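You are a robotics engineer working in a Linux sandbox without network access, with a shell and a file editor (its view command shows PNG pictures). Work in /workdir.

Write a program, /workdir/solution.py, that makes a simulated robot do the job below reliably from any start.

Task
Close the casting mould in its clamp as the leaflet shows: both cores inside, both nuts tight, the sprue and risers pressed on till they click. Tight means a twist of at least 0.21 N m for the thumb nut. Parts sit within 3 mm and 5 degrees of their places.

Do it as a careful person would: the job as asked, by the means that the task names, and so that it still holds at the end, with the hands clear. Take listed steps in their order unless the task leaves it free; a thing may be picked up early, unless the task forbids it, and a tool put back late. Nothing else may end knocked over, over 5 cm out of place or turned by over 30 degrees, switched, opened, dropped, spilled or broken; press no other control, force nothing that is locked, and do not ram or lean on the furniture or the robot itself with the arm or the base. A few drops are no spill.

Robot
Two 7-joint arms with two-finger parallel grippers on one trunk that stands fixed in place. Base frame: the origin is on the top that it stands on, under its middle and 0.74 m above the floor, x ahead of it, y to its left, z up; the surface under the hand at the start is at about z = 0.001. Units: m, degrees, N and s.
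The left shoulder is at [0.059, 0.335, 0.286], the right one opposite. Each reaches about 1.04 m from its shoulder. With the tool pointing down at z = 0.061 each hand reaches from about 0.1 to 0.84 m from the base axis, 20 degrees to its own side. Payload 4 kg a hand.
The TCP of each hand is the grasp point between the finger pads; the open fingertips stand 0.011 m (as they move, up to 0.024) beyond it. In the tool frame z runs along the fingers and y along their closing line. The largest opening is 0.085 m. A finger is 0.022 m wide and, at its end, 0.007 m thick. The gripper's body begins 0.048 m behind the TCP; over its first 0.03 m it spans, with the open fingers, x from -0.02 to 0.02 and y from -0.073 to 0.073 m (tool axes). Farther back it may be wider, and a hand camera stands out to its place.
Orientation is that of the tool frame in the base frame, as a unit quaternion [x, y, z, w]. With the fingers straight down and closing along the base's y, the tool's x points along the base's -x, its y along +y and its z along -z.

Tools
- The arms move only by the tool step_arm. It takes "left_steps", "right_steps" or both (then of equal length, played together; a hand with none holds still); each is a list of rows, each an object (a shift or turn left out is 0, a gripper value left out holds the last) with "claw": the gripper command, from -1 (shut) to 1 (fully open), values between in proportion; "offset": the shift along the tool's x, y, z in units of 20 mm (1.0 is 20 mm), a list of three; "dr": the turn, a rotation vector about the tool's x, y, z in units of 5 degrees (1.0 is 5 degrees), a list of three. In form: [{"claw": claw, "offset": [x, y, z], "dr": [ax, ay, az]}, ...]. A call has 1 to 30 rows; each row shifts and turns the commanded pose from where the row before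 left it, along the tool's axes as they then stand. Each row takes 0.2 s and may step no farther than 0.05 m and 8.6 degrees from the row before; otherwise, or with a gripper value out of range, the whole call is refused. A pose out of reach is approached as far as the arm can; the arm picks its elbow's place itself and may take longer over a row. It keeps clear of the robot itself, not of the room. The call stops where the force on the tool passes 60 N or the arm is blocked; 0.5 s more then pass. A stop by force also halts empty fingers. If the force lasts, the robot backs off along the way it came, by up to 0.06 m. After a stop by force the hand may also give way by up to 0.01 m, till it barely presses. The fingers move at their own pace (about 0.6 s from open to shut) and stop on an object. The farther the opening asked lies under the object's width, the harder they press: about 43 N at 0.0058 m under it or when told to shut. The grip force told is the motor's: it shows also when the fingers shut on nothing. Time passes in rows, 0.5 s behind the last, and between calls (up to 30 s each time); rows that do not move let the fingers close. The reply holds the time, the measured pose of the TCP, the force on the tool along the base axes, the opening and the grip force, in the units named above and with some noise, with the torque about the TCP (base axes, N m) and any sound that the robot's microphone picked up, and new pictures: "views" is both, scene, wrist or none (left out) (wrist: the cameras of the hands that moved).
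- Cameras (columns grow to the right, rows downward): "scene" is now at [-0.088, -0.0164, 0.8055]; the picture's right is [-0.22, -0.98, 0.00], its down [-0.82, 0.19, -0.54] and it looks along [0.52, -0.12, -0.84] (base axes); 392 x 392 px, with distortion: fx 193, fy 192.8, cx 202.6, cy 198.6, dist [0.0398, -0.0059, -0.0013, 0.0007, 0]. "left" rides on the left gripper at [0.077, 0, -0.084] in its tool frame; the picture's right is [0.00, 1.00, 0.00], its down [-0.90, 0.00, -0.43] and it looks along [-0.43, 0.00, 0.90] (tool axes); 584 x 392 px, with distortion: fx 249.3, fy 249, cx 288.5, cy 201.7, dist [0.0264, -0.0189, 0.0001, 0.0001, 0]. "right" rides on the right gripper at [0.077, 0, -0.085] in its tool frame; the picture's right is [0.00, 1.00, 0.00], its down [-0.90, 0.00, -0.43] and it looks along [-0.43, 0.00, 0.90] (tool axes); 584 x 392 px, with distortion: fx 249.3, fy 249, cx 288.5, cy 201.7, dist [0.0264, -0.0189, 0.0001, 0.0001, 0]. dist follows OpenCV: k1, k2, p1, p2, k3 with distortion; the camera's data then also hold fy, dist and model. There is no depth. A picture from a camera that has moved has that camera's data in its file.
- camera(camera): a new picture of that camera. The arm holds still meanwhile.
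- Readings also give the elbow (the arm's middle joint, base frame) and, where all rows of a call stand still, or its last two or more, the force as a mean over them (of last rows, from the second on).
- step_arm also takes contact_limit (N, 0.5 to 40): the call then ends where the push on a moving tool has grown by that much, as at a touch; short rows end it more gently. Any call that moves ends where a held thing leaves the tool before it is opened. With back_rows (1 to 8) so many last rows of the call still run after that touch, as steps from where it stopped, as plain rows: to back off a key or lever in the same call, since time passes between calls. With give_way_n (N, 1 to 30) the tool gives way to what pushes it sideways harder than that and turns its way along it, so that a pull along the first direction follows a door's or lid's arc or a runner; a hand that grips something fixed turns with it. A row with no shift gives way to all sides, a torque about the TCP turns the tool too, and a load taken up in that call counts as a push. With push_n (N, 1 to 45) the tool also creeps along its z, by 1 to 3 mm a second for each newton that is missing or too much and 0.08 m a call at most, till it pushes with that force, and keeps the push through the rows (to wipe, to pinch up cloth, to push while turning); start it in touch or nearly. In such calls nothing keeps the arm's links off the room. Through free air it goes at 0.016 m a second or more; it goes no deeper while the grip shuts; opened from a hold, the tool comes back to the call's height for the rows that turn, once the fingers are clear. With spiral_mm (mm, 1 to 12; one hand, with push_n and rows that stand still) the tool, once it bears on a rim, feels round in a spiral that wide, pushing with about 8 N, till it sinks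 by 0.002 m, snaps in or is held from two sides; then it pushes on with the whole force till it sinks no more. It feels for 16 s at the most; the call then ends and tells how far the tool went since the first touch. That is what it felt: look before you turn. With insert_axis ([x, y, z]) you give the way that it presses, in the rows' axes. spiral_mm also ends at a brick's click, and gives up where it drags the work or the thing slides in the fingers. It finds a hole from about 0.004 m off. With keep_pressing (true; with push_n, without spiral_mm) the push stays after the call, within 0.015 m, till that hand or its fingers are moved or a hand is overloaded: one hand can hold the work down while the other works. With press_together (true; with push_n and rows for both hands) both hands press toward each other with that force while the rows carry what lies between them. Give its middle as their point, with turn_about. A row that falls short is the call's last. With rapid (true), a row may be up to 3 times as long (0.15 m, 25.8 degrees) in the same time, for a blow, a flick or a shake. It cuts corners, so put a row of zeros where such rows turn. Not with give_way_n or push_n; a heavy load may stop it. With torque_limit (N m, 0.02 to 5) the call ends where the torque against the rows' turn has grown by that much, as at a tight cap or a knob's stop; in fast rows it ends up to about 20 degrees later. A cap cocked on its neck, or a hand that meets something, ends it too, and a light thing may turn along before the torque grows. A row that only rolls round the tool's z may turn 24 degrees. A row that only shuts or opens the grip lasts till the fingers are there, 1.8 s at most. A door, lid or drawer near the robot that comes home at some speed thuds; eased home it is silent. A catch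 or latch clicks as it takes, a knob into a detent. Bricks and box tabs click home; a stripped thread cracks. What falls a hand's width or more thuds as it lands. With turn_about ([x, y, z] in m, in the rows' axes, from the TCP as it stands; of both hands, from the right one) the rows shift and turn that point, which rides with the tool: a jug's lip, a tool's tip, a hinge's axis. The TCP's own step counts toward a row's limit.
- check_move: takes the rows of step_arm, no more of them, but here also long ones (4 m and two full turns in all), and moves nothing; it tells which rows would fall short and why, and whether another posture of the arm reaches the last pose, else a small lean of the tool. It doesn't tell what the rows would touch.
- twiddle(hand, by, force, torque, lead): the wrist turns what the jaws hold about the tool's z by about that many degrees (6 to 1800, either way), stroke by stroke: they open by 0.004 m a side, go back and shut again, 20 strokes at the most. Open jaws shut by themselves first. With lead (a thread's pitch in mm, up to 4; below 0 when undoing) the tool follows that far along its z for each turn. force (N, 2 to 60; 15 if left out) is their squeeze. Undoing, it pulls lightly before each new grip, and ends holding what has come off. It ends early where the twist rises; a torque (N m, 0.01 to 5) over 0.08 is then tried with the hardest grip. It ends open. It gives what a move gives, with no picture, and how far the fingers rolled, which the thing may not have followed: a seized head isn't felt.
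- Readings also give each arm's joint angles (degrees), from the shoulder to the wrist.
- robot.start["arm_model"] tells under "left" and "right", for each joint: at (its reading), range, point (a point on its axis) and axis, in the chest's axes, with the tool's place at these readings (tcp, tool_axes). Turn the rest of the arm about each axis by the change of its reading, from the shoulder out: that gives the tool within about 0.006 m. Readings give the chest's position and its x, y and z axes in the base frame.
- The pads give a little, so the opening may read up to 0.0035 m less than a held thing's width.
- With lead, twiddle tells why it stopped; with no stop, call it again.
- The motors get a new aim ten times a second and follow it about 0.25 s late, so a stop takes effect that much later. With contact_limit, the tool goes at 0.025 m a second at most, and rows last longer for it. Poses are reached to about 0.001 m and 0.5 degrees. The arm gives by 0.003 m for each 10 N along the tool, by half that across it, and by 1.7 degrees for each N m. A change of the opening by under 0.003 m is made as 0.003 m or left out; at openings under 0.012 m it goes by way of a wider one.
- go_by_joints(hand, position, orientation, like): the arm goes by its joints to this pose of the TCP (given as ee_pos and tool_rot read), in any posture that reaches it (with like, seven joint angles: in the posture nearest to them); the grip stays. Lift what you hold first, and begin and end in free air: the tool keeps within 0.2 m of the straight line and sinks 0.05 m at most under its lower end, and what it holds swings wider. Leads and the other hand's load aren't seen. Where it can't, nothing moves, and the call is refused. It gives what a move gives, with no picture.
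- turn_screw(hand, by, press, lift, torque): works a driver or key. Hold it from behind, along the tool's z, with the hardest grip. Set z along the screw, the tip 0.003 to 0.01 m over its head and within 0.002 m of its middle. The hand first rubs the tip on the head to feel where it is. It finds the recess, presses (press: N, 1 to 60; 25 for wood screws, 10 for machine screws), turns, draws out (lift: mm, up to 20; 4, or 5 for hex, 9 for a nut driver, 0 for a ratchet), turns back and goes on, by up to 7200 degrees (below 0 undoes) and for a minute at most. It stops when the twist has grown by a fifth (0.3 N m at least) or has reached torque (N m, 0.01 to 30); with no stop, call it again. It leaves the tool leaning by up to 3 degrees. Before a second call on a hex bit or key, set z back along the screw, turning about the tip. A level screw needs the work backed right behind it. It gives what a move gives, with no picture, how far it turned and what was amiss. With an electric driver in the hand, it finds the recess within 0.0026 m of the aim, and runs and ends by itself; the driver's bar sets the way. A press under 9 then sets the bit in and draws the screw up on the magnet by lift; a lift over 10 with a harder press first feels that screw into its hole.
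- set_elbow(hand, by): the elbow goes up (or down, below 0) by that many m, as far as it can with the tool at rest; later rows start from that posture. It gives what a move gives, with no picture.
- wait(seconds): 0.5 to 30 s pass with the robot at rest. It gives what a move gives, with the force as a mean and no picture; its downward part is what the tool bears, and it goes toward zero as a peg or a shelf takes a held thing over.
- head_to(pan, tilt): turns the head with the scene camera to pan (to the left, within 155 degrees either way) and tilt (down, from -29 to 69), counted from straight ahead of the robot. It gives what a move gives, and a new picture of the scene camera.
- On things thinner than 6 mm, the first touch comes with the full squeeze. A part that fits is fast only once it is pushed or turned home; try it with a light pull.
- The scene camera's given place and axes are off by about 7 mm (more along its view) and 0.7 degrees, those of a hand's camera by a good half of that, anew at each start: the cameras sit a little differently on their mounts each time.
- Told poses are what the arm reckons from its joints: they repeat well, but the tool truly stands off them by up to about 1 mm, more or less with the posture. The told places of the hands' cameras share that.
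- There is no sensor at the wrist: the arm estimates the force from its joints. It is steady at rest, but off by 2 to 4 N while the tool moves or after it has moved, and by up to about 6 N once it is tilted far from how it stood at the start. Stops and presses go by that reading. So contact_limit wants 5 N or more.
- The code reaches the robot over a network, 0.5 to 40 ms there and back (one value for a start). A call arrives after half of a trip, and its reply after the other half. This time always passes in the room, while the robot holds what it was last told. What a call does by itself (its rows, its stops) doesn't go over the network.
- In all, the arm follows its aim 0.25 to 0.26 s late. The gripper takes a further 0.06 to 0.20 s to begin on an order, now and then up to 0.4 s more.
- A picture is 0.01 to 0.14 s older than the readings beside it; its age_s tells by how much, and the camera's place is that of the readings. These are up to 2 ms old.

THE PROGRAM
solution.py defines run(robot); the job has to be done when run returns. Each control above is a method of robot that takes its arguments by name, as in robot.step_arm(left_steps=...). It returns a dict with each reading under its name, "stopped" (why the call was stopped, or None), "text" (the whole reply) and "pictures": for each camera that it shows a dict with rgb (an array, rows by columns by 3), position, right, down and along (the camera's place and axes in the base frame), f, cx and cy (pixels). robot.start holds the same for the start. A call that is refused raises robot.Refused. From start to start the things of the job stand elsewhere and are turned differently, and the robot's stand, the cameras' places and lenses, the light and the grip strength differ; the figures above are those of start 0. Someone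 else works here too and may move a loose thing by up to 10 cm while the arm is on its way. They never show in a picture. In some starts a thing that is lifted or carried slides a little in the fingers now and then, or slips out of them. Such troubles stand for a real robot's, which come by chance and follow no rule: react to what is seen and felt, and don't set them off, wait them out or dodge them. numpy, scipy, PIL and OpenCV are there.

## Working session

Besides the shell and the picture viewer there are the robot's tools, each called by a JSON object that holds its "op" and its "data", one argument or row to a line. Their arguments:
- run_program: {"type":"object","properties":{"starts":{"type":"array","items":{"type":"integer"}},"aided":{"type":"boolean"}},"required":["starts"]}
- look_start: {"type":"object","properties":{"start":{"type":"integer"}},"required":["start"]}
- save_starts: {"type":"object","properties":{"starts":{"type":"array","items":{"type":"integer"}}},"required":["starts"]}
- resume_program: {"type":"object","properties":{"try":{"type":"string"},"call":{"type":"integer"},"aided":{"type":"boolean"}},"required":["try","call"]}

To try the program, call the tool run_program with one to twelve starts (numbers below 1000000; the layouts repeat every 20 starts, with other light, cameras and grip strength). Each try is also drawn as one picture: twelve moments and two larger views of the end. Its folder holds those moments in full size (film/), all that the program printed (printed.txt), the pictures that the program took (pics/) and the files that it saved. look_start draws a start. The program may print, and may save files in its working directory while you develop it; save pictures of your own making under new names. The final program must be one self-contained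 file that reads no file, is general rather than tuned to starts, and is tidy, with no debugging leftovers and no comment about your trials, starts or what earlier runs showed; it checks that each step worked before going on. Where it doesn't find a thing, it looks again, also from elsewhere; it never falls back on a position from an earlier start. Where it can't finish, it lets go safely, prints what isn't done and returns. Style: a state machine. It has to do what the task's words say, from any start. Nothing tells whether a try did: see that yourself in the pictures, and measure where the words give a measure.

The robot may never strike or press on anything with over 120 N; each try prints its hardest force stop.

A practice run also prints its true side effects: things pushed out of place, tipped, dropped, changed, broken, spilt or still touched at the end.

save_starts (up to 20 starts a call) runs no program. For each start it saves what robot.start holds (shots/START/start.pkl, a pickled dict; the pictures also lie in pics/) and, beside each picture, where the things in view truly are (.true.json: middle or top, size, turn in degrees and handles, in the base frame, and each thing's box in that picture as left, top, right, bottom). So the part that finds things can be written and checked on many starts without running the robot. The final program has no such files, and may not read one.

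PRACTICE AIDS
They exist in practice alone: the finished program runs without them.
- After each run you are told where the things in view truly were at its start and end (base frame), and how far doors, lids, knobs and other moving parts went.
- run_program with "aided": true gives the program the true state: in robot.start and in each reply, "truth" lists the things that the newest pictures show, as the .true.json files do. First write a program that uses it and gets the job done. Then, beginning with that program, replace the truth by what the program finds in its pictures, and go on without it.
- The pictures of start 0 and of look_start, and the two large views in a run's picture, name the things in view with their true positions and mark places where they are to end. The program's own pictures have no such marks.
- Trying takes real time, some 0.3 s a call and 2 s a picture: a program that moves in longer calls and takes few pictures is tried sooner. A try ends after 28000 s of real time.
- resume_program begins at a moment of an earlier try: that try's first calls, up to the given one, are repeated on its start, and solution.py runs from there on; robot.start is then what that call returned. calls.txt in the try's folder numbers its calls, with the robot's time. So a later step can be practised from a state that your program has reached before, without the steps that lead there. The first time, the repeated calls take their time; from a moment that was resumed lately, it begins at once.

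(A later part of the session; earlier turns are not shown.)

```bash
cd /workdir; cat dev/s70*.py
```

```text
# ---------------------------------------------------------------- the job

@dataclass
class Step:
    """A step of the leaflet. Lengths are in mm."""
    part: Part
    base: int          # the earlier step whose part carries it; 0 is the clamp
    seat: tuple        # its foot in that part's frame
    entry: float       # how far over the seat it first meets something
    proud: float = 0   # how far over the seat it stops until it is screwed or pressed home
    clicks: bool = False

    def seat_on(self, base):
        return base.pose @ frame(np.array(self.seat) * MM)


STEPS = [
    None,
    Step(LOWER, 0, (0, 0, 10), 6),
    Step(CORE, 1, (12, 0, 12), 6),
    Step(CORE, 1, (-12, 0, 12), 6),
    Step(UPPER, 1, (0, 0, 19.5), 12),
    Step(BAR, 0, (0, 0, 58), 23.3),
    Step(NUT, 0, (58, 0, 68), 13.3, 8),
    Step(NUT, 0, (-58, 0, 68), 13.3, 8),
    Step(SPRUE, 5, (0, 0, 10), 8, 1, True),
    Step(RISER, 5, (27, 0, 10), 7, 1, True),
    Step(RISER, 5, (-27, 0, 10), 7, 1, True),
]
PITCH = 1.25 * MM
TIGHT = 0.35       # N m at which the tightening stops, well over the 0.21 that is asked
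MAX_TROUBLES = 12  # at one step
MAX_PLANS = 20     # at one step


class Job:
    """The state machine. Each state is a method that returns the next state.

    prepare -> find_clamp -> next_step
    next_step -> survey, or run_down -> tighten -> next_step, or finish
    survey -> examine -> choose -> approach -> grasp -> carry
    carry -> set_down -> examine      (a part that first has to be moved or stood up)
    carry -> align -> insert -> release [-> press] -> check -> next_step
    Any trouble leads to recover, and too much of it at one step to give_up.
    """

    def __init__(self, robot):
        self.robot = robot
        readings = dict(robot.start)
        self.arms = [Arm(robot, readings, name) for name in ("left", "right")]
        self.bench = None
        self.target = None      # the loose thing being worked on
        self.move = None        # what is to be done with it
        self.views = []         # close views of it
        self.held = None        # its pose in the tool frame while it is held
        self.doubted = []       # places where what the survey saw could not be found or taken
        self.nuts_tight = False
        self.troubles = self.plans = 0

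    def run(self):
        state = self.prepare
        while state:
            try:
                state = state()
            except (Trouble, self.robot.Refused) as trouble:
                self.troubles += 1
                print(f"{state.__name__}: {trouble}")
                if state == self.give_up:
                    break
                state = self.recover if self.troubles < MAX_TROUBLES else self.give_up
        self.report()

    # ------------------------------------------------------------ helpers

    @property
    def step(self):
        return STEPS[len(self.bench.built)]

    @property
    def seat(self):
        return self.step.seat_on(self.bench.built[self.step.base])

    def step_done(self):
        self.bench.update()
        self.troubles, self.plans, self.doubted = 0, 0, []
        return self.next_step

    def doubts(self, thing):
        return sum(np.linalg.norm(thing.middle - place) < 0.02 for place in self.doubted)

    def moves(self, thing):
        return self.bench.plan(thing, self.seat if thing.part is self.step.part else None, self.arm)

    def travel(self, goal):
        load = None if self.held is None else apply(self.held, self.target.part.shape.skin)
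        self.arm.move(self.bench.route(self.arm, self.arm.pose, goal, self.arm.read("opening"), load))

    def use(self, arm):
        """Work with this arm from now on; the other one waits out of its way."""
        if arm is not self.arm:
            self.travel(self.arm.rest)
            self.arm = arm

    def look_from(self, poses_for, first):
        """Take a picture from the first pose that an arm can reach; None if there is none."""
        self.bench.update()
        for arm in sorted(self.arms, key=lambda arm: arm is not first):
            for pose in [pose for pose in poses_for(arm) if arm.strain(pose) < np.inf][:4]:
                self.use(arm)
                way = self.bench.route(arm, arm.pose, pose, arm.read("opening"))
                if arm.can_move(way):
                    arm.move(way)
                    arm.grip(WIDE)
                    return arm.look()
        return None

    def gripping(self):
        """Whether the jaws are pressing on something as wide as the part."""
        missing = self.move.width - self.arm.read("opening")
        return -3.5 * MM < missing < 4.5 * MM and self.arm.read("finger_force") > 5

    def check_grip(self):
        if not self.gripping():
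            raise Trouble(f"the {self.target.part.name} is not between the fingers")

    def squeezed(self):
        """The held part as it looks between the jaws."""
        part = self.target.part
        if part.soft and self.move.width < part.width + 2 * MM:
            return replace(part, shape=part.shape.narrowed(self.arm.read("opening") / part.width))
        return part

    def watch_held(self):
        """Look whether the part has slid in the fingers."""
        self.check_grip()
        view = self.arm.look()
        down = -unit(view.tool[2, :3] + (self.target.pose @ self.move.grasp)[2, :3])
        self.held = follow_slide(view, self.squeezed(), self.held, down, bodies(self.bench.built))
        return view

    def height_over_seat(self):
        return (self.arm.pose @ self.held)[2, 3] - self.seat[2, 3]

    def let_go(self):
        self.arm.grip(self.move.width + 9 * MM)
        self.held = None

    def put_back(self):
        """Carry the held part back to where it was taken, to take it afresh."""
        self.move = replace(self.move, goal=self.target.pose, into_seat=False)
        return self.carry

    # ------------------------------------------------------------ states: getting one's bearings

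    def prepare(self):
        for arm in self.arms:
            arm.grip(WIDE)
            arm.go_home()
        return self.find_clamp

    def find_clamp(self):
        for arm, x, y in zip(self.arms * 3, (0.33, 0.33, 0.3, 0.3, 0.4, 0.4), (0, 0, 0.15, -0.15, 0.1, -0.1)):
            self.arm = arm
            arm.move([tool_pose([x, y, 0.33], 180)])
            found = distinct(search(arm.look(), CLAMP, grid(x - 0.18, x + 0.18, y - 0.3, y + 0.3, 4 * MM)))
            for clamp in found[:2]:
                if clamp.score > 0.2 and self.calibrate(clamp.pose):
                    return self.step_done()
            self.arm.go_home()
        raise Trouble("the clamp is nowhere to be seen")

    def calibrate(self, clamp):
        """Measure the mat, then each hand's camera on the bare clamp. Tells whether it is the clamp."""
        clamp = frame([*clamp[:2, 3], TABLE], heading(clamp))
        self.arm.move([tool_pose(clamp[:3, 3] + [-0.02, 0, 0.32], 180)])
        edges = find_mat(self.arm.look(), Bench.square(clamp))
        if edges is None:
            return False
        self.bench, first = Bench(self.arms, clamp, edges), self.arm
        for arm in sorted(self.arms, key=lambda arm: arm is not first):
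            self.use(arm)
            views = []
            for twist, height in ((50, 0.15), (135, 0.12), (225, 0.15), (310, 0.12))[::-arm.side]:
                self.travel(arm.above(clamp[:3, 3] + UP * height, twist) @ frame([-0.02, 0, 0]))
                views.append(arm.look())
            mount, seen, support = fit_mount(views, clamp)
            if support < 0.5:
                self.bench = None
                return False
            clamp = seen if arm is first else clamp
            arm.mount, arm.offset = mount, arm.offset + clamp[:3, 3] - seen[:3, 3]
        self.bench = Bench(self.arms, clamp, edges)
        return True

    def next_step(self):
        built = self.bench.built
        if not self.nuts_tight and sum(thing.part is NUT for thing in built) == 2:
            return self.run_down
        return self.survey if len(built) < len(STEPS) else self.finish

    def survey(self):
        """Find the loose parts, looking from further places until the next one shows."""
        bench, wanted, found = self.bench, self.step.part, []
        needed = [step.part for step in STEPS[len(bench.built):]]
        vantages = [(-0.02, 0, 0.32, 180), (-0.04, 0.16, 0.22, 180), (-0.04, -0.16, 0.22, 180),
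                    (0.03, 0.16, 0.22, 90), (0.03, -0.16, 0.22, 270), (-0.1, 0, 0.22, 180),
                    (0, 0.3, 0.25, 180), (0, -0.3, 0.25, 180)]
        for number, (x, y, z, yaw) in enumerate(vantages):
            poses = [tool_pose(apply(bench.centre, [x, y, z]), yaw + turn) for turn in (0, 30, -30)]
            view = self.look_from(lambda arm: poses,
                                  min(self.arms, key=lambda arm: arm.strain(poses[0]) + 40 * (arm is not self.arm)))
            if view is None:
                continue
            places = bench.places(bench.area(0.16 if number else 0.05, 3 * MM))
            for part in dict.fromkeys(needed):
                for thing in search(view, part, places, bodies(bench.built)):
                    thing.score -= bench.unlikely(thing) + 0.12 * self.doubts(thing)
                    found.append(thing)
            found = distinct(found)
            bench.loose = [thing for thing in found if thing.score > 0.25]
            choices = [thing for thing in bench.loose if self.hemmed_in(thing)]
            choices += [thing for thing in found if thing.part is wanted and thing.score > 0.5 - 0.08 * number]
            if choices:
                self.target = choices[0]
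                return self.examine
        raise Trouble(f"no {wanted.name} is to be seen")

    def hemmed_in(self, thing):
        """Whether a later part lies so near the clamp that it should be moved before the mould is in the way."""
        built = self.bench.built[:1]
        near = np.abs(apply(inv(built[0].pose), thing.middle)[:2]) < [0.13, 0.09]
        if thing.part is self.step.part or thing.score < 0.5 or self.doubts(thing) or not near.all():
            return False
        *earlier, last = STEPS[1:max(n for n in range(1, len(STEPS)) if STEPS[n].part is thing.part) + 1]
        for step in earlier:
            built.append(Thing(step.part, step.seat_on(built[step.base])))
        later = copy(self.bench)
        later.built, later.loose = built, [thing]
        then = next((move.cost for move in later.plan(thing, last.seat_on(built[last.base]), self.arm)), np.inf)
        return then > 280 and any(move.cost < then - 40 for move in self.moves(thing))

    def examine(self):
        """Make sure of the thing from close by, from the side on which it is likely to be taken."""
        bench, seen = self.bench, self.target
        move = next(self.moves(seen), None)
        arm = move.arm if move else min(self.arms, key=lambda arm: arm.strain(arm.above(seen.middle)))
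        twist = (arm.polar(seen.pose @ move.grasp)[2] if move else 180) + 100 * self.doubts(seen)
        view = self.look_from(lambda arm: bench.vantages(arm, seen, twist), arm)
        places, covers = bench.places(grid(-0.03, 0.03, -0.03, 0.03, 2 * MM) + seen.middle), bodies(bench.built)
        rivals = () if view is None else (NUT, SPRUE) if seen.part in (NUT, SPRUE) else (seen.part,)
        found = distinct([thing for part in rivals for thing in search(view, part, places, covers)])
        found = [thing for thing in found if thing.part is seen.part and thing.score - bench.unlikely(thing) > 0.35]
        if not found:
            self.doubted.append(seen.middle)
            raise Trouble(f"no {seen.part.name} where one was expected")
        self.target, self.views = min(found, key=lambda thing: np.linalg.norm(thing.middle - seen.middle)), [view]
        bench.loose = [self.target] + [thing for thing in bench.loose
                                       if thing is not seen and len(distinct([thing, self.target])) == 2]
        return self.choose

    def choose(self):
        """Pick the best move that its arm can carry out."""
        self.plans += 1
        for move in self.moves(self.target) if self.plans < MAX_PLANS else ():
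            self.use(move.arm)
            if self.bench.feasible(self.target, move):
                self.move = move
                return self.approach
        self.doubted.append(self.target.middle)
        raise Trouble(f"no way to take the {self.target.part.name}")

    # ------------------------------------------------------------ states: taking and carrying

    def approach(self):
        """Bring the open fingers over the thing and look whether it is still there."""
        bench, move, thing = self.bench, self.move, self.target
        bench.update()
        self.arm.grip(move.opening)
        tool = thing.pose @ move.grasp
        rise = thing.corners[:, 2].max() + 0.01 - apply(tool, fingers(move.opening).skin)[:, 2].min()
        self.travel(shifted(tool, UP * rise))
        view, covers = self.arm.look(), bodies(bench.built + bench.loose, thing)
        there = refine([view], thing, (2, 0.5, 0.05, 3), covers, (5, 3, 1.5))
        self.views.append(view)
        level, free = (refine(self.views, there, spread, covers) for spread in ((1, 1, 0.05, 2), (2, 2, 6, 2)))
        best = free if free.support > level.support + 0.1 else level
        if best.support < 0.75 * there.support:
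            best, self.views = there, [view]
        if best.support < SURE:
            raise Trouble(f"the {thing.part.name} is no longer where it was")
        before, thing.pose = thing.corners, best.pose
        if np.linalg.norm(thing.corners - before, axis=1).max() > 3 * MM:
            return self.choose
        self.arm.settle(shifted(thing.pose @ move.grasp, UP * rise), tolerance=0.7 * MM, tries=2)
        return self.grasp

    def grasp(self):
        """Close the fingers on the thing and see how it sits in them while its height is still known."""
        arm, thing, grasp = self.arm, self.target, self.move.grasp
        depth = (thing.pose @ grasp)[2, 3]
        arm.lift(depth - arm.pose[2, 3], 5 * MM, contact_limit=9)
        if arm.pose[2, 3] > depth + 2 * MM:
            raise Trouble(f"the fingers met something on the way down to the {thing.part.name}")
        arm.grip(0)
        self.check_grip()
        self.bench.loose.remove(thing)
        self.bench.update()
        off = apply(inv(arm.pose), thing.middle) - apply(inv(thing.pose @ grasp), thing.middle)
        self.held = fit_held(arm.look(), self.squeezed(), shifted(inv(grasp), off * [1, 0, 1]),
                             [1, 0.7, 0.15, 0.15, 0.15, 0.3], bodies(self.bench.built + self.bench.loose))
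        return self.carry

    def carry(self):
        self.arm.lift(0.015)
        self.check_grip()
        clearance = 0.012 + (self.step.entry * MM if self.move.into_seat else 0.004)
        self.travel(shifted(self.move.goal @ inv(self.held), UP * clearance))
        return self.align if self.move.into_seat else self.set_down

    def set_down(self):
        """Put the thing on the table at the goal of its move."""
        self.watch_held()
        arm, thing = self.arm, Thing(self.target.part, self.move.goal)
        tool = thing.pose @ inv(self.held)
        arm.settle(shifted(tool, UP * 0.012), tolerance=1.5 * MM, tries=2)
        spare = apply(tool, fingers(self.move.width).skin)[:, 2].min() - TABLE - 0.5 * MM
        arm.lift(tool[2, 3] - min(spare, MM) - arm.pose[2, 3], 3 * MM, contact_limit=7)
        self.let_go()
        self.target = thing
        self.bench.loose.append(thing)
        return self.examine if thing.part is self.step.part else self.survey

    # ------------------------------------------------------------ states: fitting a part

    def align(self):
        """Line the part up over its seat, going by a picture that shows them both."""
        built, step = self.bench.built, self.step
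        view = self.watch_held()
        if np.linalg.norm(turn_between(self.held, inv(self.move.grasp))) > 5:
            return self.put_back()
        base = built[step.base]
        base = refine([view], base, (0.4, 0.1, 0.02, 0.4), bodies(built, base) + [(step.part.shape, view.tool @ self.held)])
        goal = step.seat_on(base) @ inv(self.seat) @ self.move.goal
        self.arm.settle(shifted(goal @ inv(self.held), UP * (step.entry + 3) * MM), self.held[:3, 3])
        return self.insert

    def insert(self):
        """Lower the part into its seat, feeling for it if it lands on the rim."""
        def too_high():
            return self.height_over_seat() > proud + 1.5 * MM

        arm, proud = self.arm, self.step.proud * MM
        arm.clicked = False
        arm.lift(proud - 4 * MM - self.height_over_seat(), 2 * MM, contact_limit=6)
        if too_high():
            self.watch_held()
        if too_high():
            arm.play([{}] * 3, push_n=10, spiral_mm=3)
        if too_high() or not self.gripping():
            raise Trouble(f"the {self.step.part.name} did not go into its seat")
        return self.release

    def release(self):
        self.let_go()
        top = self.seat[2, 3] + self.step.part.height + self.step.proud * MM
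        self.arm.lift(top + 0.012 - self.arm.pose[2, 3] + fingertip(self.step.part.width), 0.01)
        return self.press if self.step.clicks and not self.arm.clicked else self.check

    def press(self):
        """Press on the part's top with the fingertips, ever harder, until it clicks."""
        arm, part = self.arm, self.step.part
        opening = 14 * MM if part is SPRUE else 0
        aside = 0.1 * (self.seat - self.bench.built[self.step.base].pose)[:3, 3] * [1, 1, 0]
        top = arm.pose
        top[:3, 3] = self.seat[:3, 3] + aside + UP * (part.height + fingertip(opening))
        arm.grip(opening)
        arm.settle(shifted(top, UP * 8 * MM), tolerance=0.6 * MM, tries=2)
        arm.lift(-10 * MM, 2 * MM, contact_limit=6)
        touch = arm.pose
        for force in (10, 15, 20, 25, 30, 35, 40, 45, 45, 45) if touch[2, 3] < top[2, 3] + 4 * MM else ():
            drift = apply(inv(touch), arm.pose[:3, 3]) * [1, 1, 0]
            arm.play([{"offset": (-drift / 0.02).tolist()}, {}, {}], push_n=force)
            if arm.clicked:
                break
        arm.lift(0.02, 0.01)
        arm.grip(part.width + 9 * MM)
        return self.check

    def check(self):
        """See that the part sits where it should, from further sides if need be; if not, take it off again."""
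        bench, step = self.bench, self.step
        raised = UP * step.proud * MM * (not step.clicks)
        placed, covers = Thing(step.part, shifted(self.move.goal, raised)), bodies(bench.built)
        bench.loose.append(placed)
        views = [self.arm.look()]
        for twist in (110, 250, None):
            if (self.arm.clicked or not step.clicks) and (sits(views[-1:], placed, covers) or sits(views, placed, covers)):
                bench.loose.remove(placed)
                bench.built.append(Thing(step.part, shifted(self.seat, raised)))
                return self.step_done()
            if twist:
                views += filter(None, [self.look_from(lambda arm: bench.vantages(arm, placed, twist), self.arm)])
        seen = refine(views, placed, (4, 4, 10, 10), covers, (8, 5, 3, 1.5))
        if seen.support < SURE:
            raise Trouble(f"the {step.part.name} is not in its seat")
        print(f"check: the {step.part.name} is not home")
        placed.pose, self.target, self.views = seen.pose, placed, views
        return self.choose

    # ------------------------------------------------------------ states: the nuts

    @property
    def nuts(self):
        return [thing for thing in self.bench.built if thing.part is NUT]

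    def over_nut(self, nut):
        """The tool at the nut, wound back for a stroke."""
        return self.arm.above(nut.pose[:3, 3] + UP * (NUT.tips + MM + fingertip(NUT.width)), 315)

    def reach_nut(self, nut):
        self.bench.update()
        self.travel(shifted(self.over_nut(nut), UP * 0.02))
        self.arm.grip(NUT.width + 9 * MM)
        self.arm.settle(shifted(self.over_nut(nut), UP * 0.015), tolerance=0.5 * MM, tries=2)
        self.arm.lift(-0.015, 5 * MM, contact_limit=9)

    def nut_height(self, nut):
        """The nut's height as a picture tells it: good for a difference, less so in itself."""
        view, covers = self.arm.look(), bodies(self.bench.built, nut)
        tries = [refine([view], Thing(NUT, nut.pose @ frame(yaw=yaw)), (0.3, 3, 0.05, 10), covers, (5, 3, 2, 1.5))
                 for yaw in (0, 10, 20)]
        best = max(tries, key=lambda thing: thing.support)
        if best.support < SURE:
            raise Trouble("a nut is not where it should be")
        return best.pose[2, 3]

    def turn_nut(self, nut, angle, squeeze, speed):
        """One stroke from where the fingers are. Tells how far it went and whether the twist stopped it."""
        arm = self.arm
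        arm.grip(NUT.width - squeeze)
        if not NUT.width - 3 * MM < arm.read("opening") < NUT.width + 2.5 * MM:
            raise Trouble("the fingers missed the nut")
        twist, count = arm.polar(arm.pose)[2], int(angle / speed) + 1
        row = {"dr": [0, 0, angle / count / 5], "offset": [0, 0, PITCH * angle / count / 360 / 0.02]}
        stopped = arm.play([row] * count, torque_limit=TIGHT)["stopped"]
        turned = twist - arm.polar(arm.pose)[2]
        arm.grip(NUT.width + 9 * MM)
        nut.pose[2, 3] = max(nut.pose[2, 3] - PITCH * turned / 360, STEPS[6].seat_on(self.bench.built[0])[2, 3])
        return turned, "torque" in str(stopped)

    def wind_back(self, nut):
        back = 315 - self.arm.polar(self.arm.pose)[2]
        count = int(abs(back) / 23) + 1
        self.arm.play([{"dr": [0, 0, -back / count / 5]}] * count)
        self.arm.settle(self.over_nut(nut), tolerance=0.6 * MM, tries=2)

    def run_down(self):
        """Spin both nuts down to just over the bar, so that neither levers it up."""
        level = STEPS[6].seat_on(self.bench.built[0])[2, 3] + 1.1 * MM
        self.use(min(self.arms, key=lambda arm: max(arm.strain(arm.above(nut.middle)) for nut in self.nuts)
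                     + 10 * (arm is not self.arm)))
        for nut in self.nuts[::-1]:
            if nut.pose[2, 3] < level + 0.1 * MM:
                continue
            self.reach_nut(nut)
            reckoned, seen = nut.pose[2, 3], self.nut_height(nut)
            for _ in range(10):
                angle = min(270, 30 * round((nut.pose[2, 3] - level) / PITCH * 12))
                if angle > 0:
                    self.turn_nut(nut, angle, 3 * MM, 23)
                    self.wind_back(nut)
            sunk = seen - self.nut_height(nut)
            self.arm.lift(0.025)
            if sunk < reckoned - nut.pose[2, 3] - 2 * MM:
                nut.pose[2, 3] = reckoned - sunk
                raise Trouble("a nut did not follow its thread all the way")
        return self.tighten

    def tighten(self):
        """Turn the nuts by turns until both, one after the other, stand the twist without giving."""
        firm = 0
        for turn in range(30):
            nut = self.nuts[turn % 2]
            self.reach_nut(nut)
            turned, stopped = self.turn_nut(nut, 120, NUT.width, 10)
            again = 0
            if stopped:
                again, stopped = self.turn_nut(nut, 60, NUT.width, 5)
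            self.arm.lift(0.025)
            firm = firm + 1 if stopped and again < 30 else 0
            if firm >= 2 and turned < 55:
                for nut in self.nuts:
                    nut.pose[2, 3] = STEPS[6].seat_on(self.bench.built[0])[2, 3]
                self.nuts_tight = True
                return self.step_done()
        raise Trouble("the nuts do not come tight")

    # ------------------------------------------------------------ states: trouble and the end

    def recover(self):
        """Get clear, try again with what is still held or put it back, and take a fresh look."""
        arm = self.arm
        if self.bench is None:
            return self.prepare
        if self.held is not None and self.gripping():
            if self.move.into_seat:
                arm.lift(max(0, self.step.entry * MM - self.height_over_seat()))
            return self.carry if self.move.into_seat and self.troubles % 3 else self.put_back()
        self.held = None
        arm.grip(arm.read("opening") + 8 * MM)
        arm.lift(0.04)
        if self.troubles % 3 == 0:
            arm.go_home()
        return self.next_step

    def finish(self):
        self.travel(self.arm.rest)
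        return None

    def give_up(self):
        """Put down what is held and take the hand away."""
        if self.held is not None:
            self.travel(shifted(self.target.pose @ inv(self.held), UP * 0.015))
            self.arm.lift(-0.015, 3 * MM, contact_limit=8)
            self.held = None
        self.arm.grip(self.arm.read("opening") + 9 * MM)
        self.arm.lift(0.04)
        self.arm.go_home()
        return None

    def report(self):
        done = len(self.bench.built) if self.bench else 1
        missing = [f"{step.part.name} not fitted" for step in STEPS[done:]] + ["nuts not tight"] * (not self.nuts_tight)
        print("Not done: " + "; ".join(missing) if missing else "The mould is closed.")


def run(robot):
    Job(robot).run()
```

```bash
cd /workdir; cat dev/s10*.py dev/s20*.py dev/s30*.py
```

```text
from copy import copy
from dataclasses import dataclass, replace
from functools import lru_cache
from itertools import product

import cv2
import numpy as np
from scipy.spatial.transform import Rotation

MM = 0.001
UP = np.array([0.0, 0.0, 1.0])


# ---------------------------------------------------------------- geometry

def frame(position=(0, 0, 0), yaw=0.0, pitch=0.0, roll=0.0):
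    """A rigid transform: a shift, then turns in degrees about z, y and x."""
    out = np.eye(4)
    out[:3, :3] = Rotation.from_euler("ZYX", [yaw, pitch, roll], degrees=True).as_matrix()
    out[:3, 3] = position
    return out


def nudge(x):
    """The transform for a shift (m) and a rotation vector (degrees)."""
    out = np.eye(4)
    out[:3, :3] = cv2.Rodrigues(np.radians(np.asarray(x[3:6], float)))[0]
    out[:3, 3] = x[:3]
    return out


def inv(pose):
    out = np.eye(4)
    out[:3, :3] = pose[:3, :3].T
    out[:3, 3] = -pose[:3, :3].T @ pose[:3, 3]
    return out


def apply(pose, points):
    return np.asarray(points, float) @ pose[:3, :3].T + pose[:3, 3]


def shifted(pose, shift):
    """The pose moved along the base axes."""
    out = pose.copy()
    out[:3, 3] += shift
    return out


def unit(v):
    return v / np.maximum(np.linalg.norm(v, axis=-1, keepdims=True), 1e-12)


def turn_between(a, b):
    """Rotation vector in degrees, in a's axes, that turns pose a into pose b."""
    return Rotation.from_matrix(a[:3, :3].T @ b[:3, :3]).as_rotvec(degrees=True)


def heading(pose, axis=0):
    return float(np.degrees(np.arctan2(pose[1, axis], pose[0, axis])))


def lean(pose):
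    """Angle in degrees between the pose's z and the vertical."""
    return float(np.degrees(np.arccos(np.clip(pose[2, 2], -1, 1))))


def wrap(angle, period=360.0):
    return (angle + period / 2) % period - period / 2


def rectangle(length, width, x=0.0, y=0.0):
    return np.array([[1, 1], [-1, 1], [-1, -1], [1, -1]]) * [length / 2, width / 2] + [x, y]


def circle(diameter, x=0.0, y=0.0, sides=24):
    a = np.arange(sides) * 2 * np.pi / sides
    return np.c_[np.cos(a), np.sin(a)] * diameter / 2 + [x, y]


class Shape:
    """A part as convex solids and sampled edges. It is built in mm and kept in m."""

    def __init__(self, spacing=2.0):
        self.spacing = spacing
        self.samples = np.zeros((0, 13))  # point, tangent, both face normals, outline only
        self.solids = []
        self.hulls = []                   # the corners of each solid
        self.skin = np.zeros((0, 3))      # points all over the solids

    def _edge(self, a, b, normal_a, normal_b, outline_only=False):
        length = np.linalg.norm(b - a)
        margin = min(0.8 / length, 0.25) if length > 2 * self.spacing else 0.0
        count = max(1, int(length / self.spacing + 0.37))
        along = margin + (1 - 2 * margin) * (np.arange(count) + 0.5) / count
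        rest = np.r_[unit(b - a), normal_a, normal_b, outline_only]
        rows = np.c_[(a + along[:, None] * (b - a)) * MM, np.tile(rest, (count, 1))]
        self.samples = np.vstack([self.samples, rows])

    def solid(self, outline, z0, z1, top=None, edges="foot side top"):
        """A prism over the outline, or a frustum if the top outline differs."""
        low = np.c_[outline, np.full(len(outline), z0)]
        high = np.c_[outline if top is None else top, np.full(len(outline), z1)]
        normals = unit(np.cross(np.roll(low, -1, 0) - low, high - low))
        for i, normal in enumerate(normals):
            j = (i + 1) % len(low)
            if "foot" in edges:
                self._edge(low[i], low[j], normal, -UP)
            if "top" in edges:
                self._edge(high[i], high[j], normal, UP)
            if "side" in edges:
                self._edge(low[i], high[i], normal, normals[i - 1], len(low) > 4)
        offsets = np.r_[(normals * low).sum(1), z1, -z0] * MM
        self.solids.append((np.vstack([normals, UP, -UP]), offsets))
        self.hulls.append(np.vstack([low, high]) * MM)
        step = 2.5 * self.spacing
        for a, b in ((low, high), (low, low * 0 + low.mean(0)), (high, high * 0 + high.mean(0))):
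            for ring in np.linspace(a, b, int(np.linalg.norm(b - a, axis=1).max() / step) + 2):
                count = int(np.linalg.norm(ring - np.roll(ring, 1, 0), axis=1).max() / step) + 1
                points = np.linspace(ring, np.roll(ring, 1, 0), count, endpoint=False)
                self.skin = np.vstack([self.skin, points.reshape(-1, 3) * MM])
        return self

    def rim(self, outline, z, facing=1):
        """The edge of an opening or a mark in a level face."""
        points = np.c_[outline, np.full(len(outline), z)]
        for a, b in zip(points, np.roll(points, -1, 0)):
            self._edge(a, b, facing * UP, facing * UP)
        return self

    def narrowed(self, factor):
        """The shape as it looks when squeezed along its y."""
        shape = copy(self)
        shape.samples = self.samples * np.r_[1, factor, np.ones(11)]
        shape.solids = [(normals / [1, factor, 1], offsets) for normals, offsets in self.solids]
        return shape

    def holds(self, points):
        """Which points lie well within the shape."""
        return np.any([(points @ normals.T < offsets - MM).all(1) for normals, offsets in self.solids], axis=0)

    def hides(self, points, eye, margin=-0.2 * MM):
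        """Which points the shape covers when seen from the eye (all in its own frame)."""
        hidden = np.zeros(len(points), bool)
        for normals, offsets in self.solids:
            start = points @ normals.T - offsets - margin
            end = eye @ normals.T - offsets - margin
            cross = start / np.where(np.abs(start - end) < 1e-12, 1e-12, start - end)
            enter = np.where(start > end, cross, 0).max(1).clip(0)
            leave = np.where(start > end, 1, cross).min(1).clip(None, 1)
            hidden |= enter < leave
        return hidden

    def seen_from(self, eye):
        """Indices of the edge samples that show from the eye."""
        points = self.samples[:, :3]
        sight = unit(eye - points)
        front_a = (self.samples[:, 6:9] * sight).sum(1) > 0
        front_b = (self.samples[:, 9:12] * sight).sum(1) > 0
        shown = np.where(self.samples[:, 12] > 0, front_a != front_b, front_a | front_b)
        index = np.flatnonzero(shown)
        return index[~self.hides(points[index], eye)]


# ---------------------------------------------------------------- the kit (sizes in mm)

TABLE = 0.002
WIDE = 0.085  # the largest opening of the jaws
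DOWN = frame(pitch=180)


@dataclass(eq=False)
class Part:
    name: str
    shape: Shape
    colour: str
    height: float
    width: float = 0.0   # between the jaws
    tips: float = 0.0    # height of the fingertips over the part's foot in a grip from above
    period: float = 180  # it looks the same after this turn about its z; 0 if it is round
    pitches: tuple = (0,)  # the ways it may rest: upright, on its side, upside down
    soft: bool = False

    @property
    def girth(self):
        return max(self.width, 0.6 * self.height)

    @property
    def symmetries(self):
        return [frame(yaw=yaw) for yaw in np.arange(0, 360, self.period or 15)]


def clamp_part():
    shape = Shape().solid(rectangle(164.3, 72.3), 0, 16, edges="top").rim(rectangle(81, 51), 16)
    for x in (1, -1):
        shape.solid(circle(7.7, 58 * x), 16, 81.3, edges="side top")
        for y in (1, -1):
            shape.rim(circle(8, 73 * x, 27 * y, sides=12), 16.5)
    return Part("clamp", shape, "white", 16 * MM, 72 * MM)


def lower_part():
    shape = Shape().solid(rectangle(80, 50), 0, 24).rim(rectangle(45.8, 33.8), 24)
    for x in (1, -1):
        for y in (1, -1):
            shape.rim(rectangle(10.2, 10.2, 31.5 * x, 15 * y), 24)
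    return Part("lower mould half", shape, "pink", 24 * MM, 50 * MM, 9 * MM, soft=True)


def core_part():
    shape = Shape(1.2).solid(rectangle(11, 11), 0, 1, top=rectangle(13, 13), edges="")
    shape.solid(rectangle(13, 13), 1, 22)
    shape.solid(rectangle(13, 13), 22, 23, top=rectangle(11, 11), edges="")
    return Part("core", shape, "white", 23 * MM, 13 * MM, 13.5 * MM, 90, (0, 90))


def upper_part():
    shape = Shape().solid(rectangle(72, 39), 0, 4.5, edges="").solid(rectangle(80, 50), 4.5, 28.5)
    shape.rim(circle(6.6), 28.5).rim(circle(3.1, 27, sides=8), 28.5).rim(circle(3.1, -27, sides=8), 28.5)
    return Part("upper mould half", shape, "blue", 28.5 * MM, 50 * MM, 11 * MM, soft=True)


def bar_part():
    shape = Shape().solid(rectangle(144, 40), 0, 10).solid(circle(8.8), 10, 18)
    for x in (1, -1):
        shape.rim(circle(9.5, 58 * x), 10).solid(circle(5.9, 27 * x, sides=12), 10, 16.8)
    return Part("clamp bar", shape, "tan", 10 * MM, 40 * MM, 2.5 * MM)


def nut_part():
    knob = circle(29, sides=12) @ frame(yaw=15)[:2, :2]
    shape = Shape(1.5).solid(circle(16), 0, 5, edges="foot side").solid(knob, 5, 16)
    shape.rim(circle(8.1), 16).rim(circle(8.1), 0, facing=-1)
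    return Part("thumb nut", shape, "brass", 16 * MM, 28 * MM, 7.5 * MM, 30, (0, 90, 180))


def sprue_part():
    shape = Shape(1.5).solid(circle(20), 0, 10, edges="foot side").solid(circle(29), 10, 40)
    return Part("sprue", shape.rim(circle(23), 40), "yellow", 40 * MM, 29 * MM, 18 * MM, 0, (0, 90, 180))


def riser_part():
    shape = Shape(1.2).solid(circle(15.8), 0, 9).solid(circle(12.5), 9, 34, edges="side top")
    shape.rim(circle(6.2, sides=12), 34).rim(circle(6.2, sides=12), 0, facing=-1)
    return Part("riser", shape, "red", 34 * MM, 12.5 * MM, 18.5 * MM, 0, (0, 93.8, 180))


CLAMP, LOWER, CORE, UPPER = clamp_part(), lower_part(), core_part(), upper_part()
BAR, NUT, SPRUE, RISER = bar_part(), nut_part(), sprue_part(), riser_part()
PLATE = Shape().solid(rectangle(164.3, 72.3), 0, 16, edges="top")


def fingertip(opening):
    """How far the fingertips stand beyond the TCP."""
    return float(np.sqrt(0.05715 ** 2 - (opening / 2 - 0.0049) ** 2) - 0.0327)


@lru_cache(maxsize=None)
def finger_shape(opening_mm):
    """Both fingers with their links, in the tool frame."""
    shape = Shape(1.5)
    half, tip = opening_mm / 2, fingertip(opening_mm * MM) / MM
    for side in (1, -1):
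        shape.solid(rectangle(22, 16, 0, side * (half + 8)), tip - 38, tip,
                    top=rectangle(22, 7.5, 0, side * (half + 3.75)), edges="")
        shape.solid(rectangle(40, 62, 0, side * 41), -70, tip - 36,
                    top=rectangle(38, 29, 0, side * (half + 15.5)), edges="")
    return shape


def fingers(opening):
    return finger_shape(round(opening / MM))


def hand_shape():
    """The wrist, the gripper's body and the cameras, in the tool frame."""
    shape = Shape(4.0).solid(circle(98, sides=8), -350, -78, edges="")
    shape.solid(rectangle(68, 28, 68), -115, -79, edges="").solid(rectangle(30, 40, -44), -115, -78, edges="")
    return shape.solid(rectangle(52, 96, 60), -170, -133, edges="")


HAND = hand_shape()


# ---------------------------------------------------------------- pictures and edge fitting

class View:
    """A picture from a hand's camera, which rides on the tool at the mount, or else where it is told to."""

    def __init__(self, picture, tool, opening, mount=None):
        self.rgb = np.asarray(picture["rgb"])
        self.smooth = cv2.GaussianBlur(self.rgb.astype(np.float32), (0, 0), 0.7)
        self.focal = np.array([picture["f"], picture.get("fy", picture["f"])])
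        self.centre = np.array([picture["cx"], picture["cy"]])
        self.dist = np.array(picture.get("dist", np.zeros(5)), float)
        if mount is None:
            u, _, v = np.linalg.svd(np.c_[picture["right"], picture["down"], picture["along"]])
            told = frame(picture["position"])
            told[:3, :3] = u @ v
            mount = inv(tool) @ told
        self.tool, self.mount, self.camera = tool, mount, tool @ mount
        self.covers = [(fingers(opening), tool)]

    @property
    def eye(self):
        return self.camera[:3, 3]

    def pixels(self, local):
        """Pixels of points given in the camera's frame."""
        depth = np.maximum(local[..., 2], 1e-3)
        x, y = (local[..., 0] / depth).clip(-2, 2), (local[..., 1] / depth).clip(-2, 2)
        k1, k2, p1, p2, k3 = self.dist
        r2 = x * x + y * y
        radial = 1 + r2 * (k1 + r2 * (k2 + r2 * k3))
        bent = np.stack([x * radial + 2 * p1 * x * y + p2 * (r2 + 2 * x * x),
                         y * radial + p1 * (r2 + 2 * y * y) + 2 * p2 * x * y], -1)
        return bent * self.focal + self.centre

    def project(self, points):
        return self.pixels(apply(inv(self.camera), points))

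    def inside(self, pixels, border=6):
        size = np.array(self.rgb.shape[1::-1])
        return ((pixels >= border) & (pixels <= size - 1 - border)).all(-1)

    def shows(self, points, covers=()):
        """Which points lie in the picture and behind neither the fingers nor the covers."""
        local = apply(inv(self.camera), points)
        shown = self.inside(self.pixels(local)) & (local[:, 2] > 0.02)
        for shape, pose in [*self.covers, *covers]:
            back = inv(pose)
            shown &= ~shape.hides(apply(back, points), apply(back, self.eye), 0.8 * MM)
        return shown

    def colours(self, pixels):
        """The picture sampled at an array of pixels; black outside it."""
        flat = np.resize(pixels.astype(np.float32), (pixels.size // 2000 + 1, 1000, 2))
        found = cv2.remap(self.smooth, flat, None, cv2.INTER_LINEAR).reshape(-1, 3)
        return found[:pixels.size // 2].reshape(*pixels.shape[:-1], 3)

    def edges_near(self, pixels, normals, reach):
        """For each pixel, the offset along its normal of the likeliest edge, and its strength."""
        offsets = np.arange(-reach - 1.5, reach + 1.6, 0.5)
        lines = pixels[:, None] + offsets[:, None] * normals[:, None]
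        sideways = (normals[:, ::-1] * [1, -1])[:, None]
        profile = sum(self.colours(lines + k * sideways) for k in (-1, 0, 1)) / 3
        slope = np.linalg.norm(profile[:, 2:] - profile[:, :-2], axis=2)
        before, here, after = slope[:, :-2], slope[:, 1:-1], slope[:, 2:]
        peaks = np.where((here >= before) & (here > after), here, 0)
        best = np.argmax(np.sqrt(peaks) * np.exp(-0.5 * (offsets[2:-2] / reach) ** 2), axis=1)
        a, b, c = (part[np.arange(len(best)), best] for part in (before, here, after))
        fine = 0.25 * (a - c) / np.minimum(a - 2 * b + c, -1e-6)
        return offsets[2:-2][best] + fine.clip(-0.25, 0.25), peaks[np.arange(len(best)), best]


class Sighting:
    """The edges that one view shows of one shape near an assumed pose."""

    def __init__(self, view, shape, pose, camera, covers, reach):
        local = inv(camera) @ pose
        index = shape.seen_from(inv(local)[:3, 3])
        index = index[view.shows(apply(view.camera @ local, shape.samples[index, :3]), covers)]
        points, tangents = shape.samples[index, :3], shape.samples[index, 3:6]
        pixels = view.pixels(apply(local, points))
        along = view.pixels(apply(local, points + tangents * MM)) - pixels
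        self.view, self.index = view, index
        self.normals = unit(along[:, ::-1] * [1, -1])
        self.found, self.weights = pixels, np.zeros(len(index))
        if len(index):
            offsets, strength = view.edges_near(pixels, self.normals, reach)
            self.found = pixels + offsets[:, None] * self.normals
            self.weights = np.clip((strength - 2) / 10, 0, 1)

    def misses(self, shape, pose, camera):
        pixels = self.view.pixels(apply(inv(camera) @ pose, shape.samples[self.index, :3]))
        return ((pixels - self.found) * self.normals).sum(1)


def fit(model, spread, reaches=(5, 3, 2, 1.5), covers=()):
    """Adjust parameters, from zero, until the model's edges lie on the pictured ones.

    model(x) lists (view, shape, pose, camera); spread is how far each parameter may be off.
    Returns the parameters and the share of the expected edges that were met.
    """
    spread = np.array(spread, float)
    x, support = np.zeros(len(spread)), 0.0
    for reach in reaches:
        sightings = [Sighting(*item, covers, reach) for item in model(x * spread)]
        weights = np.concatenate([s.weights for s in sightings])
        if len(weights) < 8:
            return x * spread, 0.0

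        def misses(at):
            return np.concatenate([s.misses(*item[1:]) for s, item in zip(sightings, model(at * spread))])

        miss = misses(x)
        slopes = np.array([(misses(x + step) - miss) / 1e-3 for step in np.eye(len(x)) * 1e-3]).T
        for scale in np.array([0.8, 0.5, 0.3, 0.3]) * reach:
            trust = weights / (1 + (miss / scale) ** 2) ** 2
            step = -np.linalg.solve(slopes.T * trust @ slopes + np.eye(len(x)), slopes.T @ (trust * miss) + x)
            x, miss = x + step, miss + slopes @ step
        support = float(np.mean(np.minimum(2 * weights, 1) * (np.abs(miss) < 1)))
    return x * spread, support
```

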